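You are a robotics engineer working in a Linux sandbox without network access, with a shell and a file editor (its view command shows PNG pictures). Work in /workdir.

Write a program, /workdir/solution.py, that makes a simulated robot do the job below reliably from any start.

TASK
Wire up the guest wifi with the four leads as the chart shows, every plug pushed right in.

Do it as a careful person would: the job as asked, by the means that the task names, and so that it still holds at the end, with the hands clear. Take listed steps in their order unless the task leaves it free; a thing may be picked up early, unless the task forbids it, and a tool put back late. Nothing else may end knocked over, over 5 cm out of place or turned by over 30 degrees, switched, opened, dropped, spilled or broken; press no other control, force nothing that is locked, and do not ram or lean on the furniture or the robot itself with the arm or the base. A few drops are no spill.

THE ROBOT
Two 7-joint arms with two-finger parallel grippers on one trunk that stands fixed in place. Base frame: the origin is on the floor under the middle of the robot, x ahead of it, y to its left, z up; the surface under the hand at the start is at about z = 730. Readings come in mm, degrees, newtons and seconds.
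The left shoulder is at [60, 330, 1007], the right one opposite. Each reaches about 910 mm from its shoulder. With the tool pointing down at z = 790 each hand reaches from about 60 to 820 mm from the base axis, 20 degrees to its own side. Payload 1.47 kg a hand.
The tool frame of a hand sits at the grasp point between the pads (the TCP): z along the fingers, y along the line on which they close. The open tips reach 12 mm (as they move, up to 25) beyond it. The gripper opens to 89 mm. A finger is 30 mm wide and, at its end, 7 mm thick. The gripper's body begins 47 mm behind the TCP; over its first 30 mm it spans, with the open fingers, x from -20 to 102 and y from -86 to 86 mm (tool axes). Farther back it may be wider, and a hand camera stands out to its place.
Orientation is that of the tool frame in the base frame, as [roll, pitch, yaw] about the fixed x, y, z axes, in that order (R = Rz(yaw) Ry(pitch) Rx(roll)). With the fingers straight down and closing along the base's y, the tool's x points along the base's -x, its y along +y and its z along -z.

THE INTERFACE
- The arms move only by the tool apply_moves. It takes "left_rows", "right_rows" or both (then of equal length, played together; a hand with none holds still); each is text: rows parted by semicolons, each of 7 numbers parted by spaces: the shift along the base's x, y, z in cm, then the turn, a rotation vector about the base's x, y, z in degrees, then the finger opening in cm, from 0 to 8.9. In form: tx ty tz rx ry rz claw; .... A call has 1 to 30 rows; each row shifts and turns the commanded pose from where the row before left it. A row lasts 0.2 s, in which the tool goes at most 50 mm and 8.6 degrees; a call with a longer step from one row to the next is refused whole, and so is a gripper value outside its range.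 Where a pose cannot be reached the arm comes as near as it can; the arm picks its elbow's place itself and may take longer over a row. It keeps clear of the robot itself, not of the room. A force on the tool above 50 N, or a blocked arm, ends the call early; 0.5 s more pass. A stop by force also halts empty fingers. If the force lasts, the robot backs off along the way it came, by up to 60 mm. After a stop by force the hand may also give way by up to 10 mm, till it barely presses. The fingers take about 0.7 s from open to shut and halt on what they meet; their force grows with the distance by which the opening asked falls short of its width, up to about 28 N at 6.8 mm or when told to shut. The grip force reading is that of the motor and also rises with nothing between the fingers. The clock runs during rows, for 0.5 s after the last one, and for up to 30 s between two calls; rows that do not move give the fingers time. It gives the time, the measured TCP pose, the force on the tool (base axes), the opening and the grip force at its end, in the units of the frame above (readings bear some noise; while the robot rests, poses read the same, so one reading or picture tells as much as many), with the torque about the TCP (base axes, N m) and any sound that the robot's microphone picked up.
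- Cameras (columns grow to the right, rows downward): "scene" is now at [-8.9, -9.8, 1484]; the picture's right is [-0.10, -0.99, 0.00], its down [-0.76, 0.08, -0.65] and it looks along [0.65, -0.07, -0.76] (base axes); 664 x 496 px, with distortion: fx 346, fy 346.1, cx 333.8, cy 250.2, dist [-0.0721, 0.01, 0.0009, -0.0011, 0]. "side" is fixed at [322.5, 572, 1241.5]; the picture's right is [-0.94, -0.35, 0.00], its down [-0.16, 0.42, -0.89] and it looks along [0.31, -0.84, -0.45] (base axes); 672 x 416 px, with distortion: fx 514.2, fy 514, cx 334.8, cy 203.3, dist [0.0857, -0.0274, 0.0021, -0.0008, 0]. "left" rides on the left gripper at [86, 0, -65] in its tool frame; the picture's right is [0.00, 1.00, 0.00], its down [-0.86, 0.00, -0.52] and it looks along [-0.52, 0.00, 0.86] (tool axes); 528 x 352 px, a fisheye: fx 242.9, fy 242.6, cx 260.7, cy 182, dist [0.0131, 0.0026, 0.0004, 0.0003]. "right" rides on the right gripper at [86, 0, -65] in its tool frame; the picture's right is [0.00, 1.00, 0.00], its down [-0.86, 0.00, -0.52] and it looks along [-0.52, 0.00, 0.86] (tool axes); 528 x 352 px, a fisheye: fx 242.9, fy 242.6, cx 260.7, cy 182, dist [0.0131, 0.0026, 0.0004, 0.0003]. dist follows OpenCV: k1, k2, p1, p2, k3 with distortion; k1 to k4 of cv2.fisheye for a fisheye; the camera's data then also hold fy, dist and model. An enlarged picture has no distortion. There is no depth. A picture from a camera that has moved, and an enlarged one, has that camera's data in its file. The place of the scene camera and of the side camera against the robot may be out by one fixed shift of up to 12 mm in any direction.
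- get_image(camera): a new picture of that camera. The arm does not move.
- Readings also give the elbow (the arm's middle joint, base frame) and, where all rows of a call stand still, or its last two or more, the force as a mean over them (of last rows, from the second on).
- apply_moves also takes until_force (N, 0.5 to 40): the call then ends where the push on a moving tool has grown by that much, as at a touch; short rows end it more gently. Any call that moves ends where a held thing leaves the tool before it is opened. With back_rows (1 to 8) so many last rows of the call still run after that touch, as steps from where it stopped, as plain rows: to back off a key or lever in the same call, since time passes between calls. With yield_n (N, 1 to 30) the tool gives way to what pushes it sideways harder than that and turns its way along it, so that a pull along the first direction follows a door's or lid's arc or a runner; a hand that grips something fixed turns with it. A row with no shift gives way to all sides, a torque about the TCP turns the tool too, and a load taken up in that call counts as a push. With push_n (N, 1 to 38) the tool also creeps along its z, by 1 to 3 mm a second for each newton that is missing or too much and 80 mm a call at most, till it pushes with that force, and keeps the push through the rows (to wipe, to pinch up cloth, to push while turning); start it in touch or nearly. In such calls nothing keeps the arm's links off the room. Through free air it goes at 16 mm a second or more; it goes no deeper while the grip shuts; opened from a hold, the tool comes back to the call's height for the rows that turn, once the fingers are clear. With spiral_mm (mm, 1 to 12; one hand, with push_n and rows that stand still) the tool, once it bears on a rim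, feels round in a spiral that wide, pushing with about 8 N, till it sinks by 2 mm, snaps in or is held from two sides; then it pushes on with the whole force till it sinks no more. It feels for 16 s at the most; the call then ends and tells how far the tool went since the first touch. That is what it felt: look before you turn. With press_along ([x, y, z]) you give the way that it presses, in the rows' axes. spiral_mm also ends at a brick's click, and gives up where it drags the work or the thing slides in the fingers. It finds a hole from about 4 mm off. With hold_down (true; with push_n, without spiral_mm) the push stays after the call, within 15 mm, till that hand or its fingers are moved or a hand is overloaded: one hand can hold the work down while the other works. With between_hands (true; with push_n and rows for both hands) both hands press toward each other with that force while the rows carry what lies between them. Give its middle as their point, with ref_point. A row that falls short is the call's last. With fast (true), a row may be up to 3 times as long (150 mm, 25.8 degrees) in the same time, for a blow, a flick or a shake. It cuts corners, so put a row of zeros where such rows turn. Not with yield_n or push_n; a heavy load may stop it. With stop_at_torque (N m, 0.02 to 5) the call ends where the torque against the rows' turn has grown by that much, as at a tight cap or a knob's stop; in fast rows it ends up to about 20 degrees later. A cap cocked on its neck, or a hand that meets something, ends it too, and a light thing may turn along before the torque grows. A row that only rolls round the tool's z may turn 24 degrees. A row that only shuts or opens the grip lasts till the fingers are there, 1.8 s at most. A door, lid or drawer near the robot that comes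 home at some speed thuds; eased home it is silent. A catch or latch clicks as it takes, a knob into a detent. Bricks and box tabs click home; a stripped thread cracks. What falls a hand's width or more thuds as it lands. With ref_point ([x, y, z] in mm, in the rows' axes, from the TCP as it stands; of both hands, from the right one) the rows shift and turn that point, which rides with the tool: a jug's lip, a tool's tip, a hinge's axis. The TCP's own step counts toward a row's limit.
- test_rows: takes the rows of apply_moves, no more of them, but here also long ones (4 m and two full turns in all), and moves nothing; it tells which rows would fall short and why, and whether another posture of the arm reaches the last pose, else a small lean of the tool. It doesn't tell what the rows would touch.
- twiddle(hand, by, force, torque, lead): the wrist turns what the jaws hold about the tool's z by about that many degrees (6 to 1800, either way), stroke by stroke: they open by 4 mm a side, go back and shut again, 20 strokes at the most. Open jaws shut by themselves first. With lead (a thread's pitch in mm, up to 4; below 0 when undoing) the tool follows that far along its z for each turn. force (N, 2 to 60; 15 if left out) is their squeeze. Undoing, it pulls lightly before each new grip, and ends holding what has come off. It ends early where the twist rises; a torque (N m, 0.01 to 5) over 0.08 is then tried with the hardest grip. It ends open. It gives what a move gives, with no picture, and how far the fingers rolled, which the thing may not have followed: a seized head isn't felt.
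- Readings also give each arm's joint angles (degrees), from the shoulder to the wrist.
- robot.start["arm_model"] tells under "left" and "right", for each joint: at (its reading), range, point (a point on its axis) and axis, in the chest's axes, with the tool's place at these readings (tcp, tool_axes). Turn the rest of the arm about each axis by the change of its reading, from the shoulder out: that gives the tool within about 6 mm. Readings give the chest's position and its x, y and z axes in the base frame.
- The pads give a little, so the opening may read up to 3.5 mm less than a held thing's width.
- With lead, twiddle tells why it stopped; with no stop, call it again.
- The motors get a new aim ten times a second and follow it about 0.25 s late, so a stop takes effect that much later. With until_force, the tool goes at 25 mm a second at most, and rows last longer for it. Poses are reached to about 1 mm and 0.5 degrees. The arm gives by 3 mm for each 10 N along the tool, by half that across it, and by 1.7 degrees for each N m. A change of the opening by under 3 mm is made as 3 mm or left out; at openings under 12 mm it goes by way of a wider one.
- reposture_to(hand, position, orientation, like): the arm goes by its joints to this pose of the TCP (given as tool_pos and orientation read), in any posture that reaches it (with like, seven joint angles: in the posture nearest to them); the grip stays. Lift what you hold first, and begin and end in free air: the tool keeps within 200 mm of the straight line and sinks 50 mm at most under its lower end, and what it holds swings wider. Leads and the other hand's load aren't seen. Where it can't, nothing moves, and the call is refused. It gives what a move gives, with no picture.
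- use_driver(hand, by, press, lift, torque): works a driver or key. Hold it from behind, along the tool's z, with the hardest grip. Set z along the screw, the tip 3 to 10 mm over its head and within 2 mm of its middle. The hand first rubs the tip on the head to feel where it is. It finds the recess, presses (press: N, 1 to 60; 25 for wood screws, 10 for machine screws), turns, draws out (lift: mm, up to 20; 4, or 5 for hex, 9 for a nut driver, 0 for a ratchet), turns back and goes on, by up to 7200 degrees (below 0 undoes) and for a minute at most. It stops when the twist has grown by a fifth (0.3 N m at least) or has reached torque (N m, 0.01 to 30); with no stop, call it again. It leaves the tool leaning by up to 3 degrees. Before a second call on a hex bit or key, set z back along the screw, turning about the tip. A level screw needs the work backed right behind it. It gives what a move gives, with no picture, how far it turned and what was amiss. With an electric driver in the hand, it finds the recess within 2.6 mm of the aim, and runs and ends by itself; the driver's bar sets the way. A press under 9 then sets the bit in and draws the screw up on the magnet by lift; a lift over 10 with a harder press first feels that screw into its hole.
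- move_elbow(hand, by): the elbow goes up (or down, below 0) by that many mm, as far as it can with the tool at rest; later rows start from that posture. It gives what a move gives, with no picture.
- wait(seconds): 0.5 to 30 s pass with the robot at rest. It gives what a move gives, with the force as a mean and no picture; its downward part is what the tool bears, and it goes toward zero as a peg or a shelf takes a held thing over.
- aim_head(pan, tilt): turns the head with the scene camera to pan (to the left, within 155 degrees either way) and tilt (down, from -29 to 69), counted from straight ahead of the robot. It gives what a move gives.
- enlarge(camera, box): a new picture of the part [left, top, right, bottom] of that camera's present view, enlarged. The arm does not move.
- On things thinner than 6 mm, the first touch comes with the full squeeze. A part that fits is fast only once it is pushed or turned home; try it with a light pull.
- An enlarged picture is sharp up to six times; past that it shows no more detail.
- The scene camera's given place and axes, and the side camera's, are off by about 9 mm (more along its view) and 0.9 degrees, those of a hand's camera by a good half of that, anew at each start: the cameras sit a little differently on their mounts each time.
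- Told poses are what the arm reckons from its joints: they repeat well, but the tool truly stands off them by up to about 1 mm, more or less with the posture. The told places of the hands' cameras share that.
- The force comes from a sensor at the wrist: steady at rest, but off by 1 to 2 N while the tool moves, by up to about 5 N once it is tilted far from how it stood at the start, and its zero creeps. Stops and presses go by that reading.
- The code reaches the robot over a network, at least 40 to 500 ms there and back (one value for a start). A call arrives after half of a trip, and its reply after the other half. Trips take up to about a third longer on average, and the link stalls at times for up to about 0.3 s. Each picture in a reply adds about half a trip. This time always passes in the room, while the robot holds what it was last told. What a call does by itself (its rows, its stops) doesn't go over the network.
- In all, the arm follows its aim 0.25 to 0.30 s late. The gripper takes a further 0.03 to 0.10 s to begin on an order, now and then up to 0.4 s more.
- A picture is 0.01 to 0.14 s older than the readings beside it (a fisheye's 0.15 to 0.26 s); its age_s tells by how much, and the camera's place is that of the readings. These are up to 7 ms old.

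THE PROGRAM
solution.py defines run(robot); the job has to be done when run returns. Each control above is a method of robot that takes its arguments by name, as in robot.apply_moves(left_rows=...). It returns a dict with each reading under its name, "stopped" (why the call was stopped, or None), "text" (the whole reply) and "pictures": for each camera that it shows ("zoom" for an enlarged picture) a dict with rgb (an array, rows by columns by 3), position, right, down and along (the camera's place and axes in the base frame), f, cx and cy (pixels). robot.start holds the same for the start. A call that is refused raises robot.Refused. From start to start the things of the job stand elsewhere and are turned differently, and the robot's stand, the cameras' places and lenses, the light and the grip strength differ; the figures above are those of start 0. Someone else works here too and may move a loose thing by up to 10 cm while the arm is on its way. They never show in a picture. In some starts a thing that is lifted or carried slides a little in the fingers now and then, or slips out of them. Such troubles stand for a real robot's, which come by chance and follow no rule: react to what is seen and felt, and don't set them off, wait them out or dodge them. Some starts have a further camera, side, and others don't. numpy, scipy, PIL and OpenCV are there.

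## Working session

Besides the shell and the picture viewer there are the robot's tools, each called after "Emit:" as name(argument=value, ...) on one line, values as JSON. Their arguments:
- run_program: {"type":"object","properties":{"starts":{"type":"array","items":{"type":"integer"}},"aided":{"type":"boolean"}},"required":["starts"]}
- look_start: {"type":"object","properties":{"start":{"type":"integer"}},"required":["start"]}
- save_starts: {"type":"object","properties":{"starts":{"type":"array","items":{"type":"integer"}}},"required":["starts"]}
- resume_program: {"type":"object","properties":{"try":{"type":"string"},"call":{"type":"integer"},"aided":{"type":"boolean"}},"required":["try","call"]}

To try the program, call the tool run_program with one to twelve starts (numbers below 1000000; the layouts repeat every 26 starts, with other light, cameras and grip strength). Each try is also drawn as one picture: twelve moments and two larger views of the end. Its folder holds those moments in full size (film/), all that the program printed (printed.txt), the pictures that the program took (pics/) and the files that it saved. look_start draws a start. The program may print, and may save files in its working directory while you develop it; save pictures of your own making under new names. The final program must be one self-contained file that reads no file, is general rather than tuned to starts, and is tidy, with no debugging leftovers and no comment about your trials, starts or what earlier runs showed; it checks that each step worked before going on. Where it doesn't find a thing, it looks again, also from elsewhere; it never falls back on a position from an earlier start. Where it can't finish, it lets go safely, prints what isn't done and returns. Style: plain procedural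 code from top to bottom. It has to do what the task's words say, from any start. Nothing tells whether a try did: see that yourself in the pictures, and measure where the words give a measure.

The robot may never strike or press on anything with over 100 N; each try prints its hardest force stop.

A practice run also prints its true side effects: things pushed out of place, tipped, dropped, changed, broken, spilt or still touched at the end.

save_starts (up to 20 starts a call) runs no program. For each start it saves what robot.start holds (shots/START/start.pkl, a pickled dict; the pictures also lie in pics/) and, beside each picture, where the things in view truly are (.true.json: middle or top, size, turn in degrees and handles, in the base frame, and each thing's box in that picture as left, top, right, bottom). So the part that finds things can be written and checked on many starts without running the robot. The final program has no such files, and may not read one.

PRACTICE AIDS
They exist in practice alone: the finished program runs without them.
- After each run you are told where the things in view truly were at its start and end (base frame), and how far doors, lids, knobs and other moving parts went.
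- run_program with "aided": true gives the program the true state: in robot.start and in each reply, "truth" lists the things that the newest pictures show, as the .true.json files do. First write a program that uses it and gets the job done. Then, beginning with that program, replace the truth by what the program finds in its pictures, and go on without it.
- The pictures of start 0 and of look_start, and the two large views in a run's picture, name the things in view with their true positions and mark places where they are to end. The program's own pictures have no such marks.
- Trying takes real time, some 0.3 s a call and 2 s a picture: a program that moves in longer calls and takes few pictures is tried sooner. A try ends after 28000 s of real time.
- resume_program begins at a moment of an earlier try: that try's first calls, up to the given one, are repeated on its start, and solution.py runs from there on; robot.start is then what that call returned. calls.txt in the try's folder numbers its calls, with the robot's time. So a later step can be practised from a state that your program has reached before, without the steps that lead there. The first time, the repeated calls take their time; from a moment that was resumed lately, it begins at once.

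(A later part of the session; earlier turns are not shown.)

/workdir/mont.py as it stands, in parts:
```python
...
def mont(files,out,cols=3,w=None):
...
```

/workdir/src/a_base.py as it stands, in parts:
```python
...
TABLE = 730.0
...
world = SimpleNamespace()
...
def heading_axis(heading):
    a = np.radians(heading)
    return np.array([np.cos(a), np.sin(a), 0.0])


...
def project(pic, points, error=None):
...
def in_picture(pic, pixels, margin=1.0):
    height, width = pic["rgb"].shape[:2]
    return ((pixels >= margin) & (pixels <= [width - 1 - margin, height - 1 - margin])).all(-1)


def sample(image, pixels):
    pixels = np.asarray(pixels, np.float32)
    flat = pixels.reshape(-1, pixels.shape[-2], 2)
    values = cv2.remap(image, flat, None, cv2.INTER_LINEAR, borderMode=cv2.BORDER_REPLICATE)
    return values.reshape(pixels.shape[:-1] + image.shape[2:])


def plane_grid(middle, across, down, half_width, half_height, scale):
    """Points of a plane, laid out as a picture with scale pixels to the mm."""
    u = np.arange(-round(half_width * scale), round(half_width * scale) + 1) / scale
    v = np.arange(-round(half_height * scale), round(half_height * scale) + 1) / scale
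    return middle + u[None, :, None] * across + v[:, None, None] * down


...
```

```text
truly, at the start (base frame, mm): blue lead middle [473.0, 127.0, 734.0]; blue network plug middle [446.0, 279.0, 737.0], turned 9.0 degrees; blue network plug middle [498.0, -24.0, 737.0], turned -169.0 degrees; black lead middle [479.0, -4.0, 733.0]; black round plug middle [503.0, 141.0, 737.0], turned -10.0 degrees; black round plug middle [453.0, -148.0, 737.0], turned 170.0 degrees; white lead middle [554.0, -93.0, 737.0]; white usb plug middle [569.0, 49.0, 738.0], turned 46.0 degrees; white small usb plug middle [595.0, -228.0, 738.0], turned -161.0 degrees; yellow lead middle [570.0, -67.0, 733.0]; yellow network plug middle [607.0, 164.0, 737.0], turned -9.0 degrees; yellow network plug middle [531.0, -297.0, 737.0], turned 174.0 degrees; short pale slat middle [590.0, 311.0, 740.0], turned -1.0 degrees
truly, at the end (base frame, mm): blue lead middle [473.0, 127.0, 734.0]; blue network plug middle [446.0, 279.0, 737.0], turned 9.0 degrees; blue network plug middle [498.0, -24.0, 737.0], turned -169.0 degrees; black lead middle [479.0, -4.0, 733.0]; black round plug middle [503.0, 141.0, 737.0], turned -10.0 degrees; black round plug middle [453.0, -148.0, 737.0], turned 170.0 degrees; white lead middle [554.0, -93.0, 737.0]; white usb plug middle [569.0, 49.0, 738.0], turned 46.0 degrees; white small usb plug middle [595.0, -228.0, 738.0], turned -161.0 degrees; yellow lead middle [570.0, -67.0, 733.0]; yellow network plug middle [607.0, 164.0, 737.0], turned -9.0 degrees; yellow network plug middle [531.0, -297.0, 737.0], turned 174.0 degrees; short red slat middle [478.0, 520.0, 740.0], turned -90.0 degrees; short pale slat middle [595.0, 403.0, 740.0], turned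 1.0 degrees; short red slat middle [600.0, 357.0, 740.0], turned 0.0 degrees; short pale slat middle [590.0, 311.0, 740.0], turned -1.0 degrees
t: 7.8
left_tool_pos: [429.9, 400.3, 959.9]
left_orientation: [179.9, -10.0, -0.1]
left_ft_force: [-0.1, 0.1, -0.3]
left_moment: [-0.04, -0.04, -0.01]
left_opening: 88.8
left_gripper_force: 0.1
left_joint angles: [-11.5, -24.8, -0.3, 145.0, 2.6, 50.1, -13.3]
left_elbow: [-14.0, 315.0, 1295.0]
right_tool_pos: [429.9, -459.8, 960.1]
right_orientation: [179.9, -9.9, 0.1]
right_ft_force: [-0.4, 0.1, -0.2]
right_moment: [-0.03, -0.06, 0.0]
right_opening: 88.8
right_gripper_force: 0.0
right_joint angles: [13.1, -25.1, -31.6, 141.6, -12.9, 51.1, -9.9]
right_elbow: [-15.0, -376.0, 1290.8]
chest position: [-0.0, -0.2, 1007.0]
chest axes: [[1.0, 0.0, 0.0], [0.0, 1.0, 0.0], [0.0, 0.0, 1.0]]
head pan, tilt: [-3.1, 48.0]
scene [ 6.772e+02 -5.880e+01  7.755e+02 -4.000e-01] 0.97
left True [ 6.658e+02 -4.070e+01  7.712e+02 -2.000e-01] 0.99 [0, 1, 2, 3, 4] [-81.9, -63.7, 121.6, 139.6, 12.4, -31.2, 61.5]
left True [665.3 -43.2 775.5   0. ] 0.99 [0, 1, 2] [-80.6, -64.3, 118.3, 124.9, 19.3, 7.7, 68.1]
left True [663.2 -45.4 775.5  -0. ] 0.99 [2, 3, 4, 5] [-122.1, -40.0, 142.7, 130.0, -31.3, -35.4, 41.1]
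left True [663.9 -45.9 775.5   0. ] 0.99 [1, 2, 3, 4] [-104.5, -34.2, 134.8, 131.4, -11.9, -4.9, 53.5]
right True [ 6.705e+02 -3.850e+01  7.822e+02 -4.000e-01] 0.98 [5, 6, 7, 8, 9] [-7.5, 52.3, 42.6, 142.0, 33.4, -80.3, -27.9]
right True [664.  -45.9 775.5  -0. ] 0.98 [6, 7, 8, 9] [2.0, 58.1, 46.2, 115.1, 67.0, -76.5, -36.1]
right True [ 6.642e+02 -4.530e+01  7.755e+02  1.000e-01] 0.98 [4, 5, 6, 7] [-25.9, 43.3, 52.2, 139.2, 24.1, -37.3, -51.8]
right True [ 6.645e+02 -4.450e+01  7.755e+02  1.000e-01] 0.98 [5, 6, 7, 8] [-2.9, 35.4, 42.9, 127.2, 74.7, -39.9, -56.4]
board [ 6.6447e+02 -4.4540e+01  7.7550e+02  7.0000e-02] cost 13.4 132 {'left': [2.9, -1.8, -3.5, -0.2, 0.0, 0.2], 'right': [6.1, 5.3, 3.5, -0.3, -0.2, -0.4], 'scene': [-3.2, 2.6, 1.8, -0.4, -0.6, -0.5]}
37.6

start 8: the program ran to its end; ended at 37 s after 27 calls; force stops 0; side effects: none; picture: runs/011_start8/film.png
truly, at the start (base frame, mm): blue lead middle [475.0, 29.0, 733.0]; blue network plug middle [449.0, 180.0, 737.0], turned 9.0 degrees; blue network plug middle [498.0, -123.0, 737.0], turned -171.0 degrees; black lead middle [548.0, -61.0, 735.0]; black round plug middle [589.0, 78.0, 737.0], turned -26.0 degrees; black round plug middle [532.0, -207.0, 737.0], turned 177.0 degrees; white lead middle [554.0, -199.0, 734.0]; white usb plug middle [575.0, -54.0, 737.0], turned -10.0 degrees; white small usb plug middle [531.0, -343.0, 737.0], turned 171.0 degrees; yellow lead middle [560.0, -73.0, 733.0]; yellow network plug middle [531.0, 159.0, 737.0], turned 5.0 degrees; yellow network plug middle [584.0, -305.0, 737.0], turned -173.0 degrees; short pale slat middle [590.0, 261.0, 740.0], turned -1.0 degrees; short red slat middle [600.0, 307.0, 740.0], turned 0.0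 degrees; short pale slat middle [595.0, 353.0, 740.0], turned 1.0 degrees
truly, at the end (base frame, mm): blue lead middle [475.0, 29.0, 733.0]; blue network plug middle [449.0, 180.0, 737.0], turned 9.0 degrees; blue network plug middle [498.0, -123.0, 737.0], turned -171.0 degrees; black lead middle [548.0, -61.0, 735.0]; black round plug middle [589.0, 78.0, 737.0], turned -26.0 degrees; black round plug middle [532.0, -207.0, 737.0], turned 177.0 degrees; white lead middle [554.0, -199.0, 734.0]; white usb plug middle [575.0, -54.0, 737.0], turned -10.0 degrees; white small usb plug middle [531.0, -343.0, 737.0], turned 171.0 degrees; yellow lead middle [560.0, -73.0, 733.0]; yellow network plug middle [531.0, 159.0, 737.0], turned 5.0 degrees; yellow network plug middle [584.0, -305.0, 737.0], turned -173.0 degrees; short red slat middle [478.0, 470.0, 740.0], turned -90.0 degrees; short pale slat middle [595.0, 353.0, 740.0], turned 1.0 degrees; pot stand frame middle [600.0, 490.0, 740.0], turned -90.0 degrees; short red slat middle [600.0, 307.0, 740.0], turned 0.0 degrees
t: 8.0
left_tool_pos: [429.8, 399.9, 959.9]
left_orientation: [179.9, -10.1, -0.1]
left_ft_force: [-0.2, -0.1, -0.2]
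left_moment: [0.01, -0.04, 0.0]
left_opening: 88.8
left_gripper_force: 0.1
left_joint angles: [-13.4, -25.0, 1.5, 145.1, 3.7, 50.1, -14.2]
left_elbow: [-14.2, 310.9, 1295.1]
right_tool_pos: [429.6, -460.4, 959.9]
right_orientation: [-179.8, -9.8, -0.1]
right_ft_force: [-0.5, 0.1, 0.6]
right_moment: [-0.03, -0.06, 0.0]
right_opening: 88.8
right_gripper_force: 0.1
right_joint angles: [13.3, -25.0, -32.0, 141.5, -12.7, 51.3, -10.0]
right_elbow: [-15.2, -376.2, 1291.0]
chest position: [-0.1, 0.0, 1007.0]
chest axes: [[1.0, 0.0, 0.0], [0.0, 1.0, 0.0], [0.0, 0.0, 1.0]]
head pan, tilt: [-3.0, 48.0]
scene [ 6.788e+02 -1.064e+02  7.755e+02 -4.000e-01] 0.98
left True [ 6.674e+02 -9.010e+01  7.748e+02 -4.000e-01] 0.99 [0, 1, 2, 3, 4] [-76.9, -67.2, 118.1, 134.1, 7.8, -22.6, 69.4]
left True [ 6.674e+02 -9.240e+01  7.755e+02  1.000e-01] 0.99 [0, 1, 2, 3] [-80.9, -65.0, 118.3, 117.4, 12.8, 14.4, 75.4]
left True [ 6.652e+02 -9.160e+01  7.755e+02  2.000e-01] 0.99 [2, 3, 4, 5] [-117.2, -42.0, 142.7, 125.4, -28.4, -30.7, 44.7]
left True [ 6.638e+02 -9.340e+01  7.755e+02  1.000e-01] 0.99 [1, 2, 3, 4] [-102.5, -36.6, 136.4, 125.2, -11.8, 0.5, 57.9]
right True [671.1 -91.9 773.8  -0. ] 0.99 [5, 6, 7, 8, 9] [-0.9, 43.1, 25.6, 148.6, 25.2, -74.9, -14.3]
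right True [ 6.642e+02 -9.320e+01  7.754e+02  2.000e-01] 0.99 [6, 7, 8, 9] [9.2, 45.9, 29.8, 124.3, 68.3, -62.5, -26.8]
right True [ 6.640e+02 -9.370e+01  7.754e+02  1.000e-01] 0.99 [4, 5, 6, 7] [-24.0, 34.5, 36.5, 143.8, -2.0, -33.6, -28.2]
right True [ 6.641e+02 -9.350e+01  7.754e+02  1.000e-01] 0.99 [5, 6, 7, 8] [13.8, 23.8, 15.6, 138.2, 56.9, -25.3, -34.6]
board [ 6.6413e+02 -9.3410e+01  7.7537e+02  1.3000e-01] cost 6.0 134 {'left': [2.2, 4.6, -1.2, 0.4, 0.1, 0.1], 'right': [0.9, 5.1, -3.3, 0.3, 0.0, -0.0], 'scene': [-4.6, 3.0, 0.6, -0.5, -0.4, -0.5]}
36.5

start 9: the program ran to its end; ended at 46 s after 27 calls; force stops 0; side effects: none; picture: runs/011_start9/film.png
truly, at the start (base frame, mm): blue lead middle [547.0, 87.0, 733.0]; blue network plug middle [597.0, 232.0, 737.0], turned -19.0 degrees; blue network plug middle [495.0, -57.0, 737.0], turned 161.0 degrees; black lead middle [543.0, -107.0, 733.0]; black round plug middle [575.0, 36.0, 737.0], turned -13.0 degrees; black round plug middle [508.0, -250.0, 737.0], turned 167.0 degrees; white lead middle [608.0, -161.0, 733.0]; white usb plug middle [613.0, -14.0, 737.0], turned -3.0 degrees; white small usb plug middle [600.0, -306.0, 737.0], turned 177.0 degrees; yellow lead middle [659.0, -61.0, 733.0]; yellow network plug middle [640.0, 171.0, 737.0], turned 4.0 degrees; yellow network plug middle [675.0, -294.0, 737.0], turned -176.0 degrees
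truly, at the end (base frame, mm): blue lead middle [547.0, 87.0, 733.0]; blue network plug middle [597.0, 232.0, 737.0], turned -19.0 degrees; blue network plug middle [495.0, -57.0, 737.0], turned 161.0 degrees; black lead middle [543.0, -107.0, 733.0]; black round plug middle [575.0, 36.0, 737.0], turned -13.0 degrees; black round plug middle [508.0, -250.0, 737.0], turned 167.0 degrees; white lead middle [608.0, -161.0, 733.0]; white usb plug middle [613.0, -14.0, 737.0], turned -3.0 degrees; white small usb plug middle [600.0, -306.0, 737.0], turned 177.0 degrees; yellow lead middle [659.0, -61.0, 733.0]; yellow network plug middle [640.0, 171.0, 737.0], turned 4.0 degrees; yellow network plug middle [675.0, -294.0, 737.0], turned -176.0 degrees; short red slat middle [528.0, 520.0, 740.0], turned -90.0 degrees; short pale slat middle [645.0, 403.0, 740.0], turned 1.0 degrees; short red slat middle [650.0, 357.0, 740.0], turned 0.0 degrees; short pale slat middle [640.0, 311.0, 740.0], turned -1.0 degrees
t: 8.4
left_tool_pos: [430.4, 400.1, 960.3]
left_orientation: [-179.9, -9.9, 0.1]
left_ft_force: [0.4, -0.2, 0.0]
left_moment: [0.03, 0.07, 0.01]
left_opening: 88.8
left_gripper_force: 0.1
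left_joint angles: [-11.2, -24.8, -0.4, 144.8, 2.2, 50.2, -12.7]
left_elbow: [-14.0, 316.1, 1294.9]
right_tool_pos: [430.0, -459.6, 960.0]
right_orientation: [180.0, -9.9, 0.1]
right_ft_force: [-0.3, 0.1, 0.0]
right_moment: [-0.02, -0.06, 0.0]
right_opening: 88.8
right_gripper_force: 0.2
right_joint angles: [13.9, -25.3, -32.4, 141.6, -13.3, 51.2, -9.6]
right_elbow: [-16.0, -377.8, 1291.1]
chest position: [0.1, -0.0, 1007.1]
chest axes: [[1.0, 0.0, 0.0], [0.0, 1.0, 0.0], [0.0, 0.0, 1.0]]
head pan, tilt: [-3.0, 48.1]
scene [691.2 -51.2 775.5  -0.8] 0.99
left True [706.6 -40.7 770.2  -0.8] 0.99 [0, 1, 2, 3, 4] [-86.5, -62.6, 122.9, 138.6, 11.4, -34.1, 59.1]
left True [704.5 -45.  775.5   0. ] 0.99 [0, 1, 2] [-87.7, -65.7, 119.6, 118.2, 18.8, 7.8, 65.9]
left True [ 7.125e+02 -4.360e+01  7.755e+02 -1.000e-01] 0.99 [2, 3, 4, 5] [-136.5, -41.3, 153.4, 120.3, -35.8, -30.8, 39.2]
left True [712.7 -44.6 775.5  -0. ] 0.99 [1, 2, 3, 4] [-117.6, -36.3, 143.2, 122.8, -15.0, -3.1, 51.6]
right True [712.2 -39.4 782.2  -0.9] 0.98 [5, 6, 7, 8, 9] [7.4, 44.7, 24.1, 135.9, 32.8, -66.4, -17.5]
right True [ 7.127e+02 -4.470e+01  7.755e+02 -1.000e-01] 0.98 [6, 7, 8, 9] [18.0, 51.6, 24.9, 105.3, 77.5, -58.6, -37.9]
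right True [ 7.133e+02 -4.390e+01  7.755e+02  1.000e-01] 0.98 [4, 5, 6, 7] [-13.7, 39.5, 35.3, 131.0, 10.5, -28.8, -34.9]
right True [ 7.139e+02 -4.310e+01  7.755e+02  2.000e-01] 0.98 [5, 6, 7, 8] [55.6, 34.4, -25.9, 120.8, 79.3, -6.2, -43.6]
board [ 7.1389e+02 -4.3130e+01  7.7551e+02  1.8000e-01] cost 13.7 132 {'left': [-0.4, -5.8, 1.1, 0.6, 0.6, -0.5], 'right': [1.9, -1.3, 8.2, -0.0, 0.5, -0.6], 'scene': [-7.2, -4.1, 11.2, 0.7, -0.1, -0.7]}
43.9

start 10: the program ran to its end; ended at 38 s after 27 calls; force stops 0; side effects: none; picture: runs/011_start10/film.png
truly, at the start (base frame, mm): blue lead middle [526.0, -17.0, 735.0]; blue network plug middle [497.0, 133.0, 737.0], turned 9.0 degrees; blue network plug middle [546.0, -169.0, 737.0], turned -176.0 degrees; black lead middle [561.0, -5.0, 733.0]; black round plug middle [589.0, 136.0, 737.0], turned -1.0 degrees; black round plug middle [487.0, -129.0, 737.0], turned 142.0 degrees; white lead middle [571.0, -158.0, 733.0]; white usb plug middle [610.0, -17.0, 737.0], turned -14.0 degrees; white small usb plug middle [527.0, -297.0, 737.0], turned 163.0 degrees; yellow lead middle [620.0, -61.0, 733.0]; yellow network plug middle [653.0, 170.0, 737.0], turned -9.0 degrees; yellow network plug middle [576.0, -290.0, 737.0], turned 171.0 degrees
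truly, at the end (base frame, mm): blue lead middle [526.0, -17.0, 735.0]; blue network plug middle [497.0, 133.0, 737.0], turned 9.0 degrees; blue network plug middle [546.0, -169.0, 737.0], turned -176.0 degrees; black lead middle [561.0, -5.0, 733.0]; black round plug middle [589.0, 136.0, 737.0], turned -1.0 degrees; black round plug middle [487.0, -129.0, 737.0], turned 142.0 degrees; white lead middle [571.0, -158.0, 733.0]; white usb plug middle [610.0, -17.0, 737.0], turned -14.0 degrees; white small usb plug middle [527.0, -297.0, 737.0], turned 163.0 degrees; yellow lead middle [620.0, -61.0, 733.0]; yellow network plug middle [653.0, 170.0, 737.0], turned -9.0 degrees; yellow network plug middle [576.0, -290.0, 737.0], turned 171.0 degrees; short red slat middle [528.0, 470.0, 740.0], turned -90.0 degrees; short pale slat middle [645.0, 353.0, 740.0], turned 1.0 degrees; pot stand frame middle [650.0, 490.0, 740.0], turned -90.0 degrees; short red slat middle [650.0, 307.0, 740.0], turned 0.0 degrees
t: 8.0
left_tool_pos: [430.1, 400.1, 960.0]
left_orientation: [180.0, -10.0, 0.2]
left_ft_force: [0.0, 0.3, 0.0]
left_moment: [-0.04, 0.0, -0.01]
left_opening: 88.8
left_gripper_force: 0.0
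left_joint angles: [-10.4, -24.8, -1.1, 144.9, 1.9, 50.1, -12.4]
left_elbow: [-14.2, 316.9, 1295.2]
right_tool_pos: [429.5, -460.1, 960.2]
right_orientation: [180.0, -10.2, 0.0]
right_ft_force: [0.3, 0.2, -0.4]
right_moment: [-0.03, 0.04, 0.0]
right_opening: 88.8
right_gripper_force: 0.0
right_joint angles: [13.4, -25.4, -32.0, 141.9, -13.2, 50.8, -9.7]
right_elbow: [-17.1, -377.2, 1291.0]
chest position: [0.1, 0.1, 1006.9]
chest axes: [[1.0, 0.0, 0.0], [0.0, 1.0, 0.0], [0.0, 0.0, 1.0]]
head pan, tilt: [-3.1, 47.9]
scene [712.8 -94.4 775.5  -1.4] 0.97
left True [ 7.166e+02 -9.320e+01  7.685e+02 -2.000e-01] 0.99 [0, 1, 2, 3, 4] [-85.5, -66.9, 119.9, 130.3, 6.4, -26.8, 65.8]
left True [ 7.133e+02 -9.410e+01  7.755e+02 -3.000e-01] 0.99 [0, 1, 2] [-89.0, -67.1, 120.0, 109.3, 12.2, 14.7, 73.0]
left True [ 7.134e+02 -9.300e+01  7.755e+02 -3.000e-01] 0.99 [2, 3, 4, 5] [-131.5, -43.3, 153.7, 115.6, -32.1, -26.1, 40.9]
left True [714.6 -93.1 775.4  -0. ] 0.99 [1, 2, 3, 4] [-114.8, -39.2, 144.2, 116.1, -13.8, 2.8, 54.8]
right True [719.1 -93.2 768.7   0.8] 0.99 [5, 6, 7, 8, 9] [6.0, 41.4, 16.4, 140.7, 24.1, -64.4, -11.3]
right True [ 7.152e+02 -9.260e+01  7.754e+02  2.000e-01] 0.99 [6, 7, 8, 9] [18.2, 46.4, 17.3, 113.6, 73.3, -51.7, -31.7]
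right True [ 7.150e+02 -9.310e+01  7.754e+02  1.000e-01] 0.99 [4, 5, 6, 7] [-19.8, 37.5, 31.2, 133.4, -6.4, -26.9, -24.4]
right True [714.6 -93.7 775.4  -0. ] 0.99 [5, 6, 7, 8] [31.9, 27.9, -7.9, 130.1, 48.8, -14.5, -25.1]
board [ 7.1468e+02 -9.3610e+01  7.7539e+02  2.0000e-02] cost 11.0 132 {'left': [0.3, -0.4, -7.2, 0.2, -0.1, 0.1], 'right': [1.2, 1.6, -7.7, -0.0, -0.2, 0.4], 'scene': [0.9, -0.7, 17.3, 0.0, 0.0, -1.0]}
37.6

start 11: the program ran to its end; ended at 36 s after 27 calls; force stops 0; side effects: none; picture: runs/011_start11/film.png
truly, at the start (base frame, mm): blue lead middle [525.0, -45.0, 733.0]; blue network plug middle [544.0, 107.0, 737.0], turned -8.0 degrees; blue network plug middle [504.0, -197.0, 737.0], turned 172.0 degrees; black lead middle [581.0, -111.0, 733.0]; black round plug middle [593.0, 35.0, 737.0], turned -5.0 degrees; black round plug middle [566.0, -257.0, 737.0], turned 175.0 degrees; white lead middle [597.0, -180.0, 733.0]; white usb plug middle [615.0, -35.0, 737.0], turned -7.0 degrees; white small usb plug middle [577.0, -324.0, 737.0], turned 173.0 degrees; yellow lead middle [666.0, -85.0, 733.0]; yellow network plug middle [666.0, 148.0, 737.0], turned -1.0 degrees; yellow network plug middle [662.0, -319.0, 737.0], turned 180.0 degrees; short pale slat middle [640.0, 211.0, 740.0], turned -1.0 degrees; short red slat middle [650.0, 257.0, 740.0], turned 0.0 degrees; short pale slat middle [645.0, 303.0, 740.0], turned 1.0 degrees
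truly, at the end (base frame, mm): blue lead middle [525.0, -45.0, 733.0]; blue network plug middle [544.0, 107.0, 737.0], turned -8.0 degrees; blue network plug middle [504.0, -197.0, 737.0], turned 172.0 degrees; black lead middle [581.0, -111.0, 733.0]; black round plug middle [593.0, 35.0, 737.0], turned -5.0 degrees; black round plug middle [566.0, -257.0, 737.0], turned 175.0 degrees; white lead middle [597.0, -180.0, 733.0]; white usb plug middle [615.0, -35.0, 737.0], turned -7.0 degrees; white small usb plug middle [577.0, -324.0, 737.0], turned 173.0 degrees; yellow lead middle [666.0, -85.0, 733.0]; yellow network plug middle [666.0, 148.0, 737.0], turned -1.0 degrees; yellow network plug middle [662.0, -319.0, 737.0], turned 180.0 degrees; short red slat middle [528.0, 420.0, 740.0], turned -90.0 degrees; pot stand frame middle [650.0, 440.0, 740.0], turned -90.0 degrees; short pale slat middle [645.0, 303.0, 740.0], turned 1.0 degrees; short red slat middle [650.0, 257.0, 740.0], turned 0.0 degrees
t: 7.7
left_tool_pos: [429.9, 400.0, 960.0]
left_orientation: [179.9, -10.0, -0.1]
left_ft_force: [0.0, 0.0, 0.1]
left_moment: [-0.01, 0.0, -0.01]
left_opening: 88.9
left_gripper_force: 0.0
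left_joint angles: [-11.9, -24.9, 0.1, 145.0, 2.8, 50.2, -13.5]
left_elbow: [-13.9, 313.9, 1295.0]
right_tool_pos: [429.9, -459.9, 960.1]
right_orientation: [180.0, -9.9, 0.1]
right_ft_force: [-0.1, 0.1, 0.1]
right_moment: [-0.01, 0.01, -0.01]
right_opening: 88.9
right_gripper_force: 0.1
right_joint angles: [12.7, -24.9, -31.3, 141.6, -12.5, 51.1, -10.2]
right_elbow: [-14.9, -374.9, 1292.2]
chest position: [-0.0, -0.0, 1006.9]
chest axes: [[1.0, 0.0, 0.0], [0.0, 1.0, 0.0], [0.0, 0.0, 1.0]]
head pan, tilt: [-3.1, 47.9]
scene [ 7.188e+02 -1.464e+02  7.755e+02  1.000e-01] 0.98
left True [ 712.2 -139.2  773.6   -1. ] 0.99 [0, 1, 2, 3, 4] [-82.1, -70.7, 116.2, 121.6, -2.0, -15.5, 78.2]
left True [ 7.134e+02 -1.415e+02  7.755e+02 -2.000e-01] 0.99 [0, 1, 2, 3] [-91.9, -65.7, 123.2, 100.4, 0.6, 22.3, 83.5]
left True [ 7.138e+02 -1.433e+02  7.755e+02 -3.000e-01] 0.99 [2, 3, 4, 5] [-126.1, -46.9, 151.5, 108.7, -33.9, -21.7, 48.8]
left True [ 7.144e+02 -1.437e+02  7.755e+02 -2.000e-01] 0.99 [1, 2, 3, 4] [-115.4, -41.9, 148.0, 108.0, -18.4, 8.8, 61.9]
right True [ 7.146e+02 -1.445e+02  7.726e+02  1.000e-01] 0.98 [5, 6, 7, 8, 9] [41.6, 45.2, -32.1, 145.5, 4.2, -61.5, 25.8]
right True [ 7.145e+02 -1.436e+02  7.755e+02 -1.000e-01] 0.98 [6, 7, 8, 9] [62.0, 48.5, -39.8, 131.4, 42.9, -23.0, 20.8]
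right True [ 714.7 -143.4  775.5   -0. ] 0.98 [4, 5, 6, 7] [6.2, 35.7, -12.0, 127.8, -51.9, -36.7, 25.4]
right True [ 7.145e+02 -1.435e+02  7.754e+02 -1.000e-01] 0.98 [5, 6, 7, 8] [31.6, 26.6, -25.6, 136.9, -15.0, -16.6, 27.6]
board [ 7.1462e+02 -1.4333e+02  7.7544e+02 -5.0000e-02] cost 3.9 134 {'left': [2.1, -1.8, -0.4, 0.1, 0.5, -0.5], 'right': [-1.0, -1.4, -2.0, 0.1, 0.0, 0.3], 'scene': [0.5, 0.8, -1.5, -0.1, -0.2, -0.1]}
35.5

start 12: the program ran to its end; ended at 45 s after 27 calls; force stops 0; side effects: none; picture: runs/011_start12/film.png
truly, at the start (base frame, mm): blue lead middle [513.0, -31.0, 733.0]; blue network plug middle [509.0, 122.0, 737.0], turned 1.0 degrees; blue network plug middle [513.0, -185.0, 737.0], turned -179.0 degrees; black lead middle [540.0, 44.0, 735.0]; black round plug middle [581.0, 185.0, 737.0], turned -17.0 degrees; black round plug middle [495.0, -96.0, 737.0], turned 162.0 degrees; white lead middle [621.0, -92.0, 733.0]; white usb plug middle [627.0, 54.0, 737.0], turned -3.0 degrees; white small usb plug middle [613.0, -237.0, 737.0], turned 177.0 degrees; yellow lead middle [647.0, 19.0, 733.0]; yellow network plug middle [622.0, 251.0, 737.0], turned 6.0 degrees; yellow network plug middle [668.0, -214.0, 737.0], turned -174.0 degrees; short pale slat middle [640.0, 361.0, 740.0], turned -1.0 degrees; short red slat middle [650.0, 407.0, 740.0], turned 0.0 degrees
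truly, at the end (base frame, mm): blue lead middle [513.0, -31.0, 733.0]; blue network plug middle [509.0, 122.0, 737.0], turned 1.0 degrees; blue network plug middle [513.0, -185.0, 737.0], turned -179.0 degrees; black lead middle [540.0, 44.0, 735.0]; black round plug middle [581.0, 185.0, 737.0], turned -17.0 degrees; black round plug middle [495.0, -96.0, 737.0], turned 162.0 degrees; white lead middle [621.0, -92.0, 733.0]; white usb plug middle [627.0, 54.0, 737.0], turned -3.0 degrees; white small usb plug middle [613.0, -237.0, 737.0], turned 177.0 degrees; yellow lead middle [647.0, 19.0, 733.0]; yellow network plug middle [622.0, 251.0, 737.0], turned 6.0 degrees; yellow network plug middle [668.0, -214.0, 737.0], turned -174.0 degrees; short red slat middle [528.0, 570.0, 740.0], turned -90.0 degrees; short pale slat middle [640.0, 361.0, 740.0], turned -1.0 degrees; short red slat middle [650.0, 407.0, 740.0], turned 0.0 degrees; short pale slat middle [645.0, 453.0, 740.0], turned 1.0 degrees
t: 8.4
left_tool_pos: [430.6, 399.9, 960.3]
left_orientation: [-180.0, -9.8, -0.2]
left_ft_force: [0.0, 0.3, 0.2]
left_moment: [-0.03, 0.01, -0.01]
left_opening: 88.7
left_gripper_force: 0.1
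left_joint angles: [-11.7, -24.6, 0.0, 144.7, 2.7, 50.4, -13.4]
left_elbow: [-13.2, 315.0, 1294.9]
right_tool_pos: [429.8, -459.5, 960.0]
right_orientation: [-179.9, -10.0, 0.2]
right_ft_force: [-0.1, -0.3, -0.1]
right_moment: [0.05, -0.01, 0.01]
right_opening: 88.7
right_gripper_force: 0.0
right_joint angles: [12.5, -25.0, -31.2, 141.7, -12.4, 51.0, -10.5]
right_elbow: [-14.9, -375.1, 1291.9]
chest position: [-0.2, -0.0, 1007.0]
chest axes: [[1.0, 0.0, 0.0], [0.0, 1.0, 0.0], [0.0, 0.0, 1.0]]
head pan, tilt: [-2.9, 47.9]
scene [712.8 -14.4 775.5   1.3] 0.99
left True [ 7.200e+02  7.400e+00  7.757e+02 -2.000e-01] 0.99 [0, 1, 2, 3, 4] [-90.9, -62.8, 122.7, 138.3, 9.6, -35.0, 59.7]
left True [7.198e+02 5.700e+00 7.755e+02 3.000e-01] 0.99 [0, 1, 2, 3] [-93.5, -62.5, 121.2, 121.9, 15.3, 1.5, 64.7]
left True [7.168e+02 8.300e+00 7.755e+02 4.000e-01] 0.99 [2, 3, 4, 5] [-137.5, -41.7, 147.6, 122.7, -41.9, -36.1, 42.7]
left True [7.150e+02 7.200e+00 7.755e+02 1.000e-01] 0.99 [1, 2, 3, 4] [-123.2, -33.3, 142.6, 127.1, -24.5, -6.9, 55.1]
right True [ 7.128e+02  1.240e+01  7.736e+02 -1.000e-01] 0.99 [5, 6, 7, 8, 9] [-0.1, 55.4, 42.2, 126.6, 39.4, -73.7, -34.3]
right True [7.149e+02 7.300e+00 7.755e+02 1.000e-01] 0.99 [6, 7, 8, 9] [10.7, 65.1, 44.5, 92.4, 71.3, -74.0, -48.5]
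right True [7.148e+02 7.200e+00 7.755e+02 1.000e-01] 0.99 [4, 5, 6, 7] [-13.3, 47.8, 48.9, 122.8, 38.1, -33.2, -62.3]
right True [714.6   6.7 775.5  -0. ] 0.99 [5, 6, 7, 8] [6.3, 45.5, 39.4, 104.4, 88.7, -42.4, -74.8]
board [7.1459e+02 6.7400e+00 7.7547e+02 3.0000e-02] cost 6.6 134 {'left': [-0.9, 5.3, -1.1, 0.1, 0.4, -0.1], 'right': [2.8, -4.7, -0.6, -0.3, 0.3, 0.3], 'scene': [-5.0, 0.1, -4.5, 0.0, -0.9, 0.7]}
43.6
```

```bash
cd /workdir && cat > lg.py <<'EOF'
import pickle, cv2, glob, numpy as np
def load(d):
    L=pickle.load(open(d+'/log.pkl','rb'))
    for p in L:
        if 'rgb' in p: p['rgb']=cv2.imdecode(p['rgb'],1)
    return L
EOF
python3 -c "
from lg import *; from mont import mont
ims=[]
for d in sorted(glob.glob('runs/01[01]_start*'), key=lambda s:int(s.split('start')[1]))[:12]:
    L=load(d); ims.append(L[-3]['rgb'][...,::-1].copy())
print(ims[0].shape)
mont(ims,'v/charts.png',3,560)
L=load('runs/011_start7')
mont([p['rgb'][...,::-1].copy() for p in L[-2:]]+[L[0]['rgb'][...,::-1].copy(),L[1]['rgb'][...,::-1].copy()],'v/a.png',2,664)
"
```

```text
(498, 664, 3)
```

View /workdir/v/charts.png

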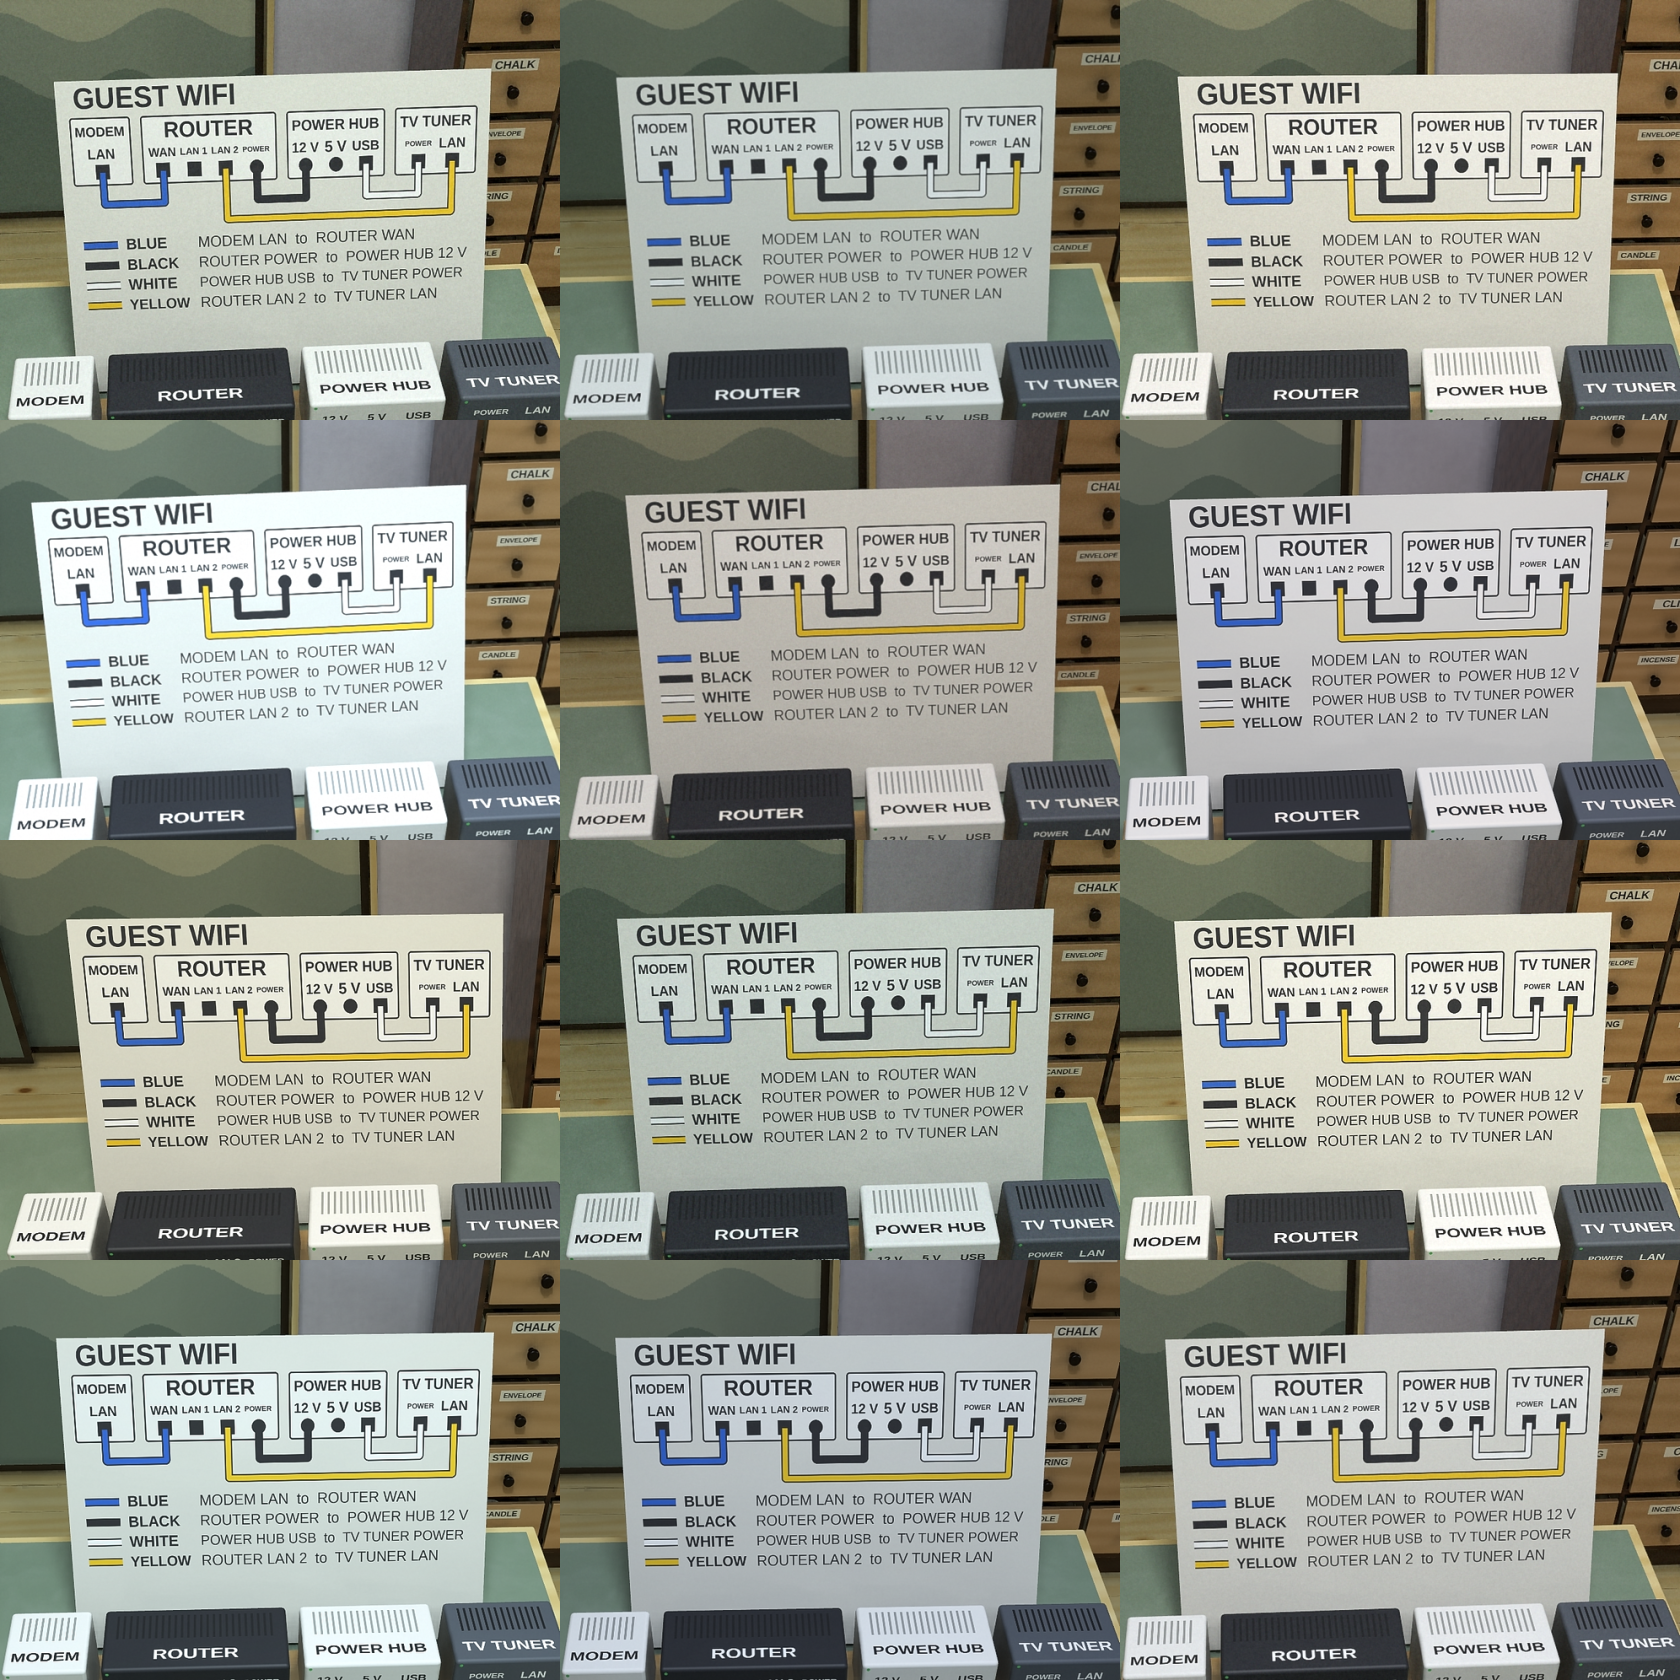

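View /workdir/v/a.png

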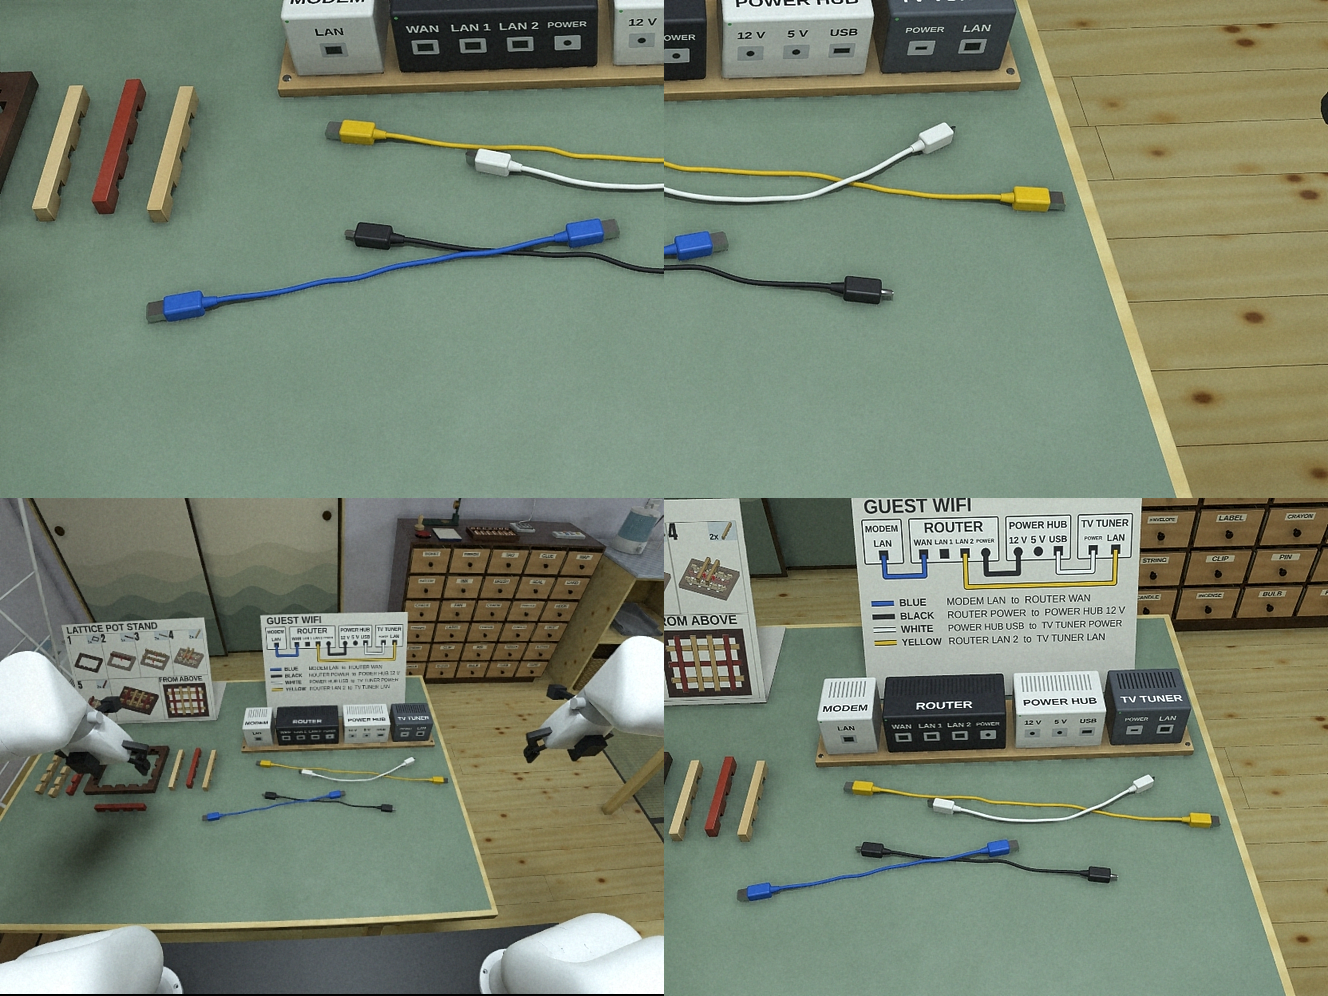

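```bash
cd /workdir && cat > t1.py <<'EOF'
from lg import *; from mont import mont
exec(open('src/a_base.py').read()); exec(open('src/b_board.py').read())
ims=[]
for d in sorted(glob.glob('runs/01[01]_start*'), key=lambda s:int(s.split('start')[1])):
    L=load(d); world.mount=L[-1]['mount']; world.board=L[-1]['board']
    G=plane_grid(np.array([world.board[0]-150,world.board[1]+20,TABLE+8]),heading_axis(-90),heading_axis(180),350,170,1)
    top=np.zeros(G.shape,np.float32)
    for p in L[-2:]:
        px=project(p,G); m=in_picture(p,px); top[m]=sample(p['rgb'].astype(np.float32),px)[m]
    mat=np.median(top.reshape(-1,3),0)
    out=[d.split('start')[1],mat.round()]
    tr={}
    for p in L[-2:]:
        for t in p['truth']:
            if 'plug' in t['name'] and t['name'].split()[0] not in tr:
                q=project(p,np.array(t['middle']))
                if in_picture(p,q,5): tr[t['name'].split()[0]]=(np.median(p['rgb'][int(q[1])-3:int(q[1])+4,int(q[0])-3:int(q[0])+4].reshape(-1,3),0)/mat).round(2)
    print(*out,*[tr.get(k) for k in('blue','yellow','white','black')])
    ims.append(top[...,::-1].astype(np.uint8))
print(L[-1]['truth'][1])
mont(ims[:12],'v/a.png',3,600)
EOF
python3 t1.py
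```

```text
Traceback (most recent call last):
  File "/workdir/t1.py", line 16, in <module>
    q=project(p,np.array(t['middle']))
                         ~^^^^^^^^^^
KeyError: 'middle'
```

View /workdir/v/a.png

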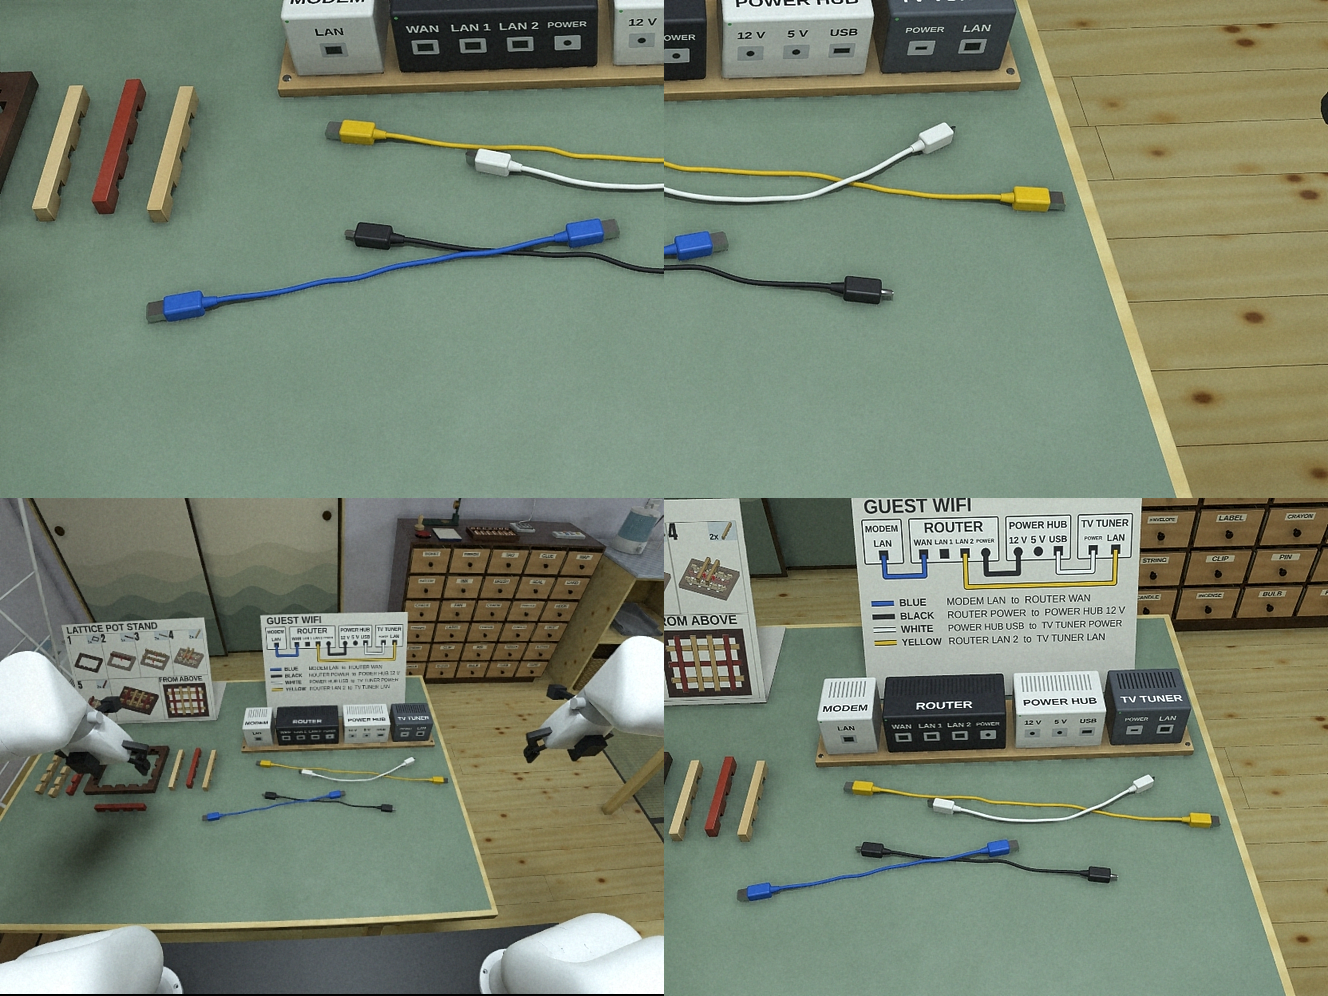

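```bash
cd /workdir && python3 -c "
from lg import *
L=load('runs/011_start7')
for t in L[-1]['truth'][:8]: print(t)
"; grep -n "def plugs" -A14 e4.py devlib.py | head -30
```

```text
{'name': 'blue lead', 'centre': [473.0, 127.0, 734.0], 'corners': [[494.0, -1.0, 738.0], [494.0, -1.0, 738.0], [450.0, 255.0, 737.0], [450.0, 255.0, 737.0]], 'top_z': 739.0}
{'name': 'blue network plug', 'centre': [446.0, 279.0, 737.0], 'size': [16.0, 14.0, 51.0], 'yaw': 9.0, 'tilt': 90, 'foot_top_z': [730.0, 744.0]}
{'name': 'blue network plug', 'centre': [498.0, -24.0, 737.0], 'size': [16.0, 14.0, 51.0], 'yaw': -169.0, 'tilt': 88, 'foot_top_z': [730.0, 745.0]}
{'name': 'black lead', 'centre': [479.0, -4.0, 733.0], 'corners': [[457.0, -127.0, 737.0], [499.0, 119.0, 737.0], [499.0, 119.0, 737.0], [457.0, -127.0, 737.0]], 'top_z': 737.0}
{'name': 'black round plug', 'centre': [503.0, 141.0, 737.0], 'size': [16.0, 14.0, 48.0], 'yaw': -10.0, 'tilt': 90, 'foot_top_z': [730.0, 744.0]}
{'name': 'black round plug', 'centre': [453.0, -148.0, 737.0], 'size': [16.0, 14.0, 48.0], 'yaw': 170.0, 'tilt': 90, 'foot_top_z': [730.0, 744.0]}
{'name': 'white lead', 'centre': [554.0, -93.0, 737.0], 'corners': [[586.0, -210.0, 738.0], [586.0, -210.0, 738.0], [563.0, 28.0, 738.0], [563.0, 28.0, 738.0]], 'top_z': 739.0}
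{'name': 'white usb plug', 'centre': [569.0, 49.0, 738.0], 'size': [16.0, 14.0, 47.0], 'yaw': 46.0, 'tilt': 90, 'foot_top_z': [730.0, 746.0]}
e4.py:10:def plugs(name):
e4.py-11-    tr=S['robot'].get_image(camera='scene')['truth']
e4.py-12-    out=[]
e4.py-13-    for t in tr:
e4.py-14-        if name in t['name'] and 'plug' in t['name']:
e4.py-15-            psi=t['yaw']+90; a=np.array([np.cos(np.radians(psi)),np.sin(np.radians(psi)),0]); Lg=t['size'][2]
e4.py-16-            out.append((np.array(t['centre'])+a*(38-Lg/2),(psi+180)%360-180,t))
e4.py-17-    return out
e4.py-18-def extra(r): return [l for l in r['text'].split('\n') if not l.startswith(('left','right','chest','head pan','t:'))]
e4.py-19-def settle(h,p,R,op):
e4.py-20-    for k in range(3):
e4.py-21-        e=p-pose(h)[0]
e4.py-22-        if np.linalg.norm(e)<.35: break
e4.py-23-        note(S['robot'].apply_moves(**{h+'_rows':txt(rows_to(h,[(p,R)],op)+[np.r_[np.zeros(6),op/10]]*2)}))
e4.py-24-    return k,np.round(pose(h)[0]-p,1)
```

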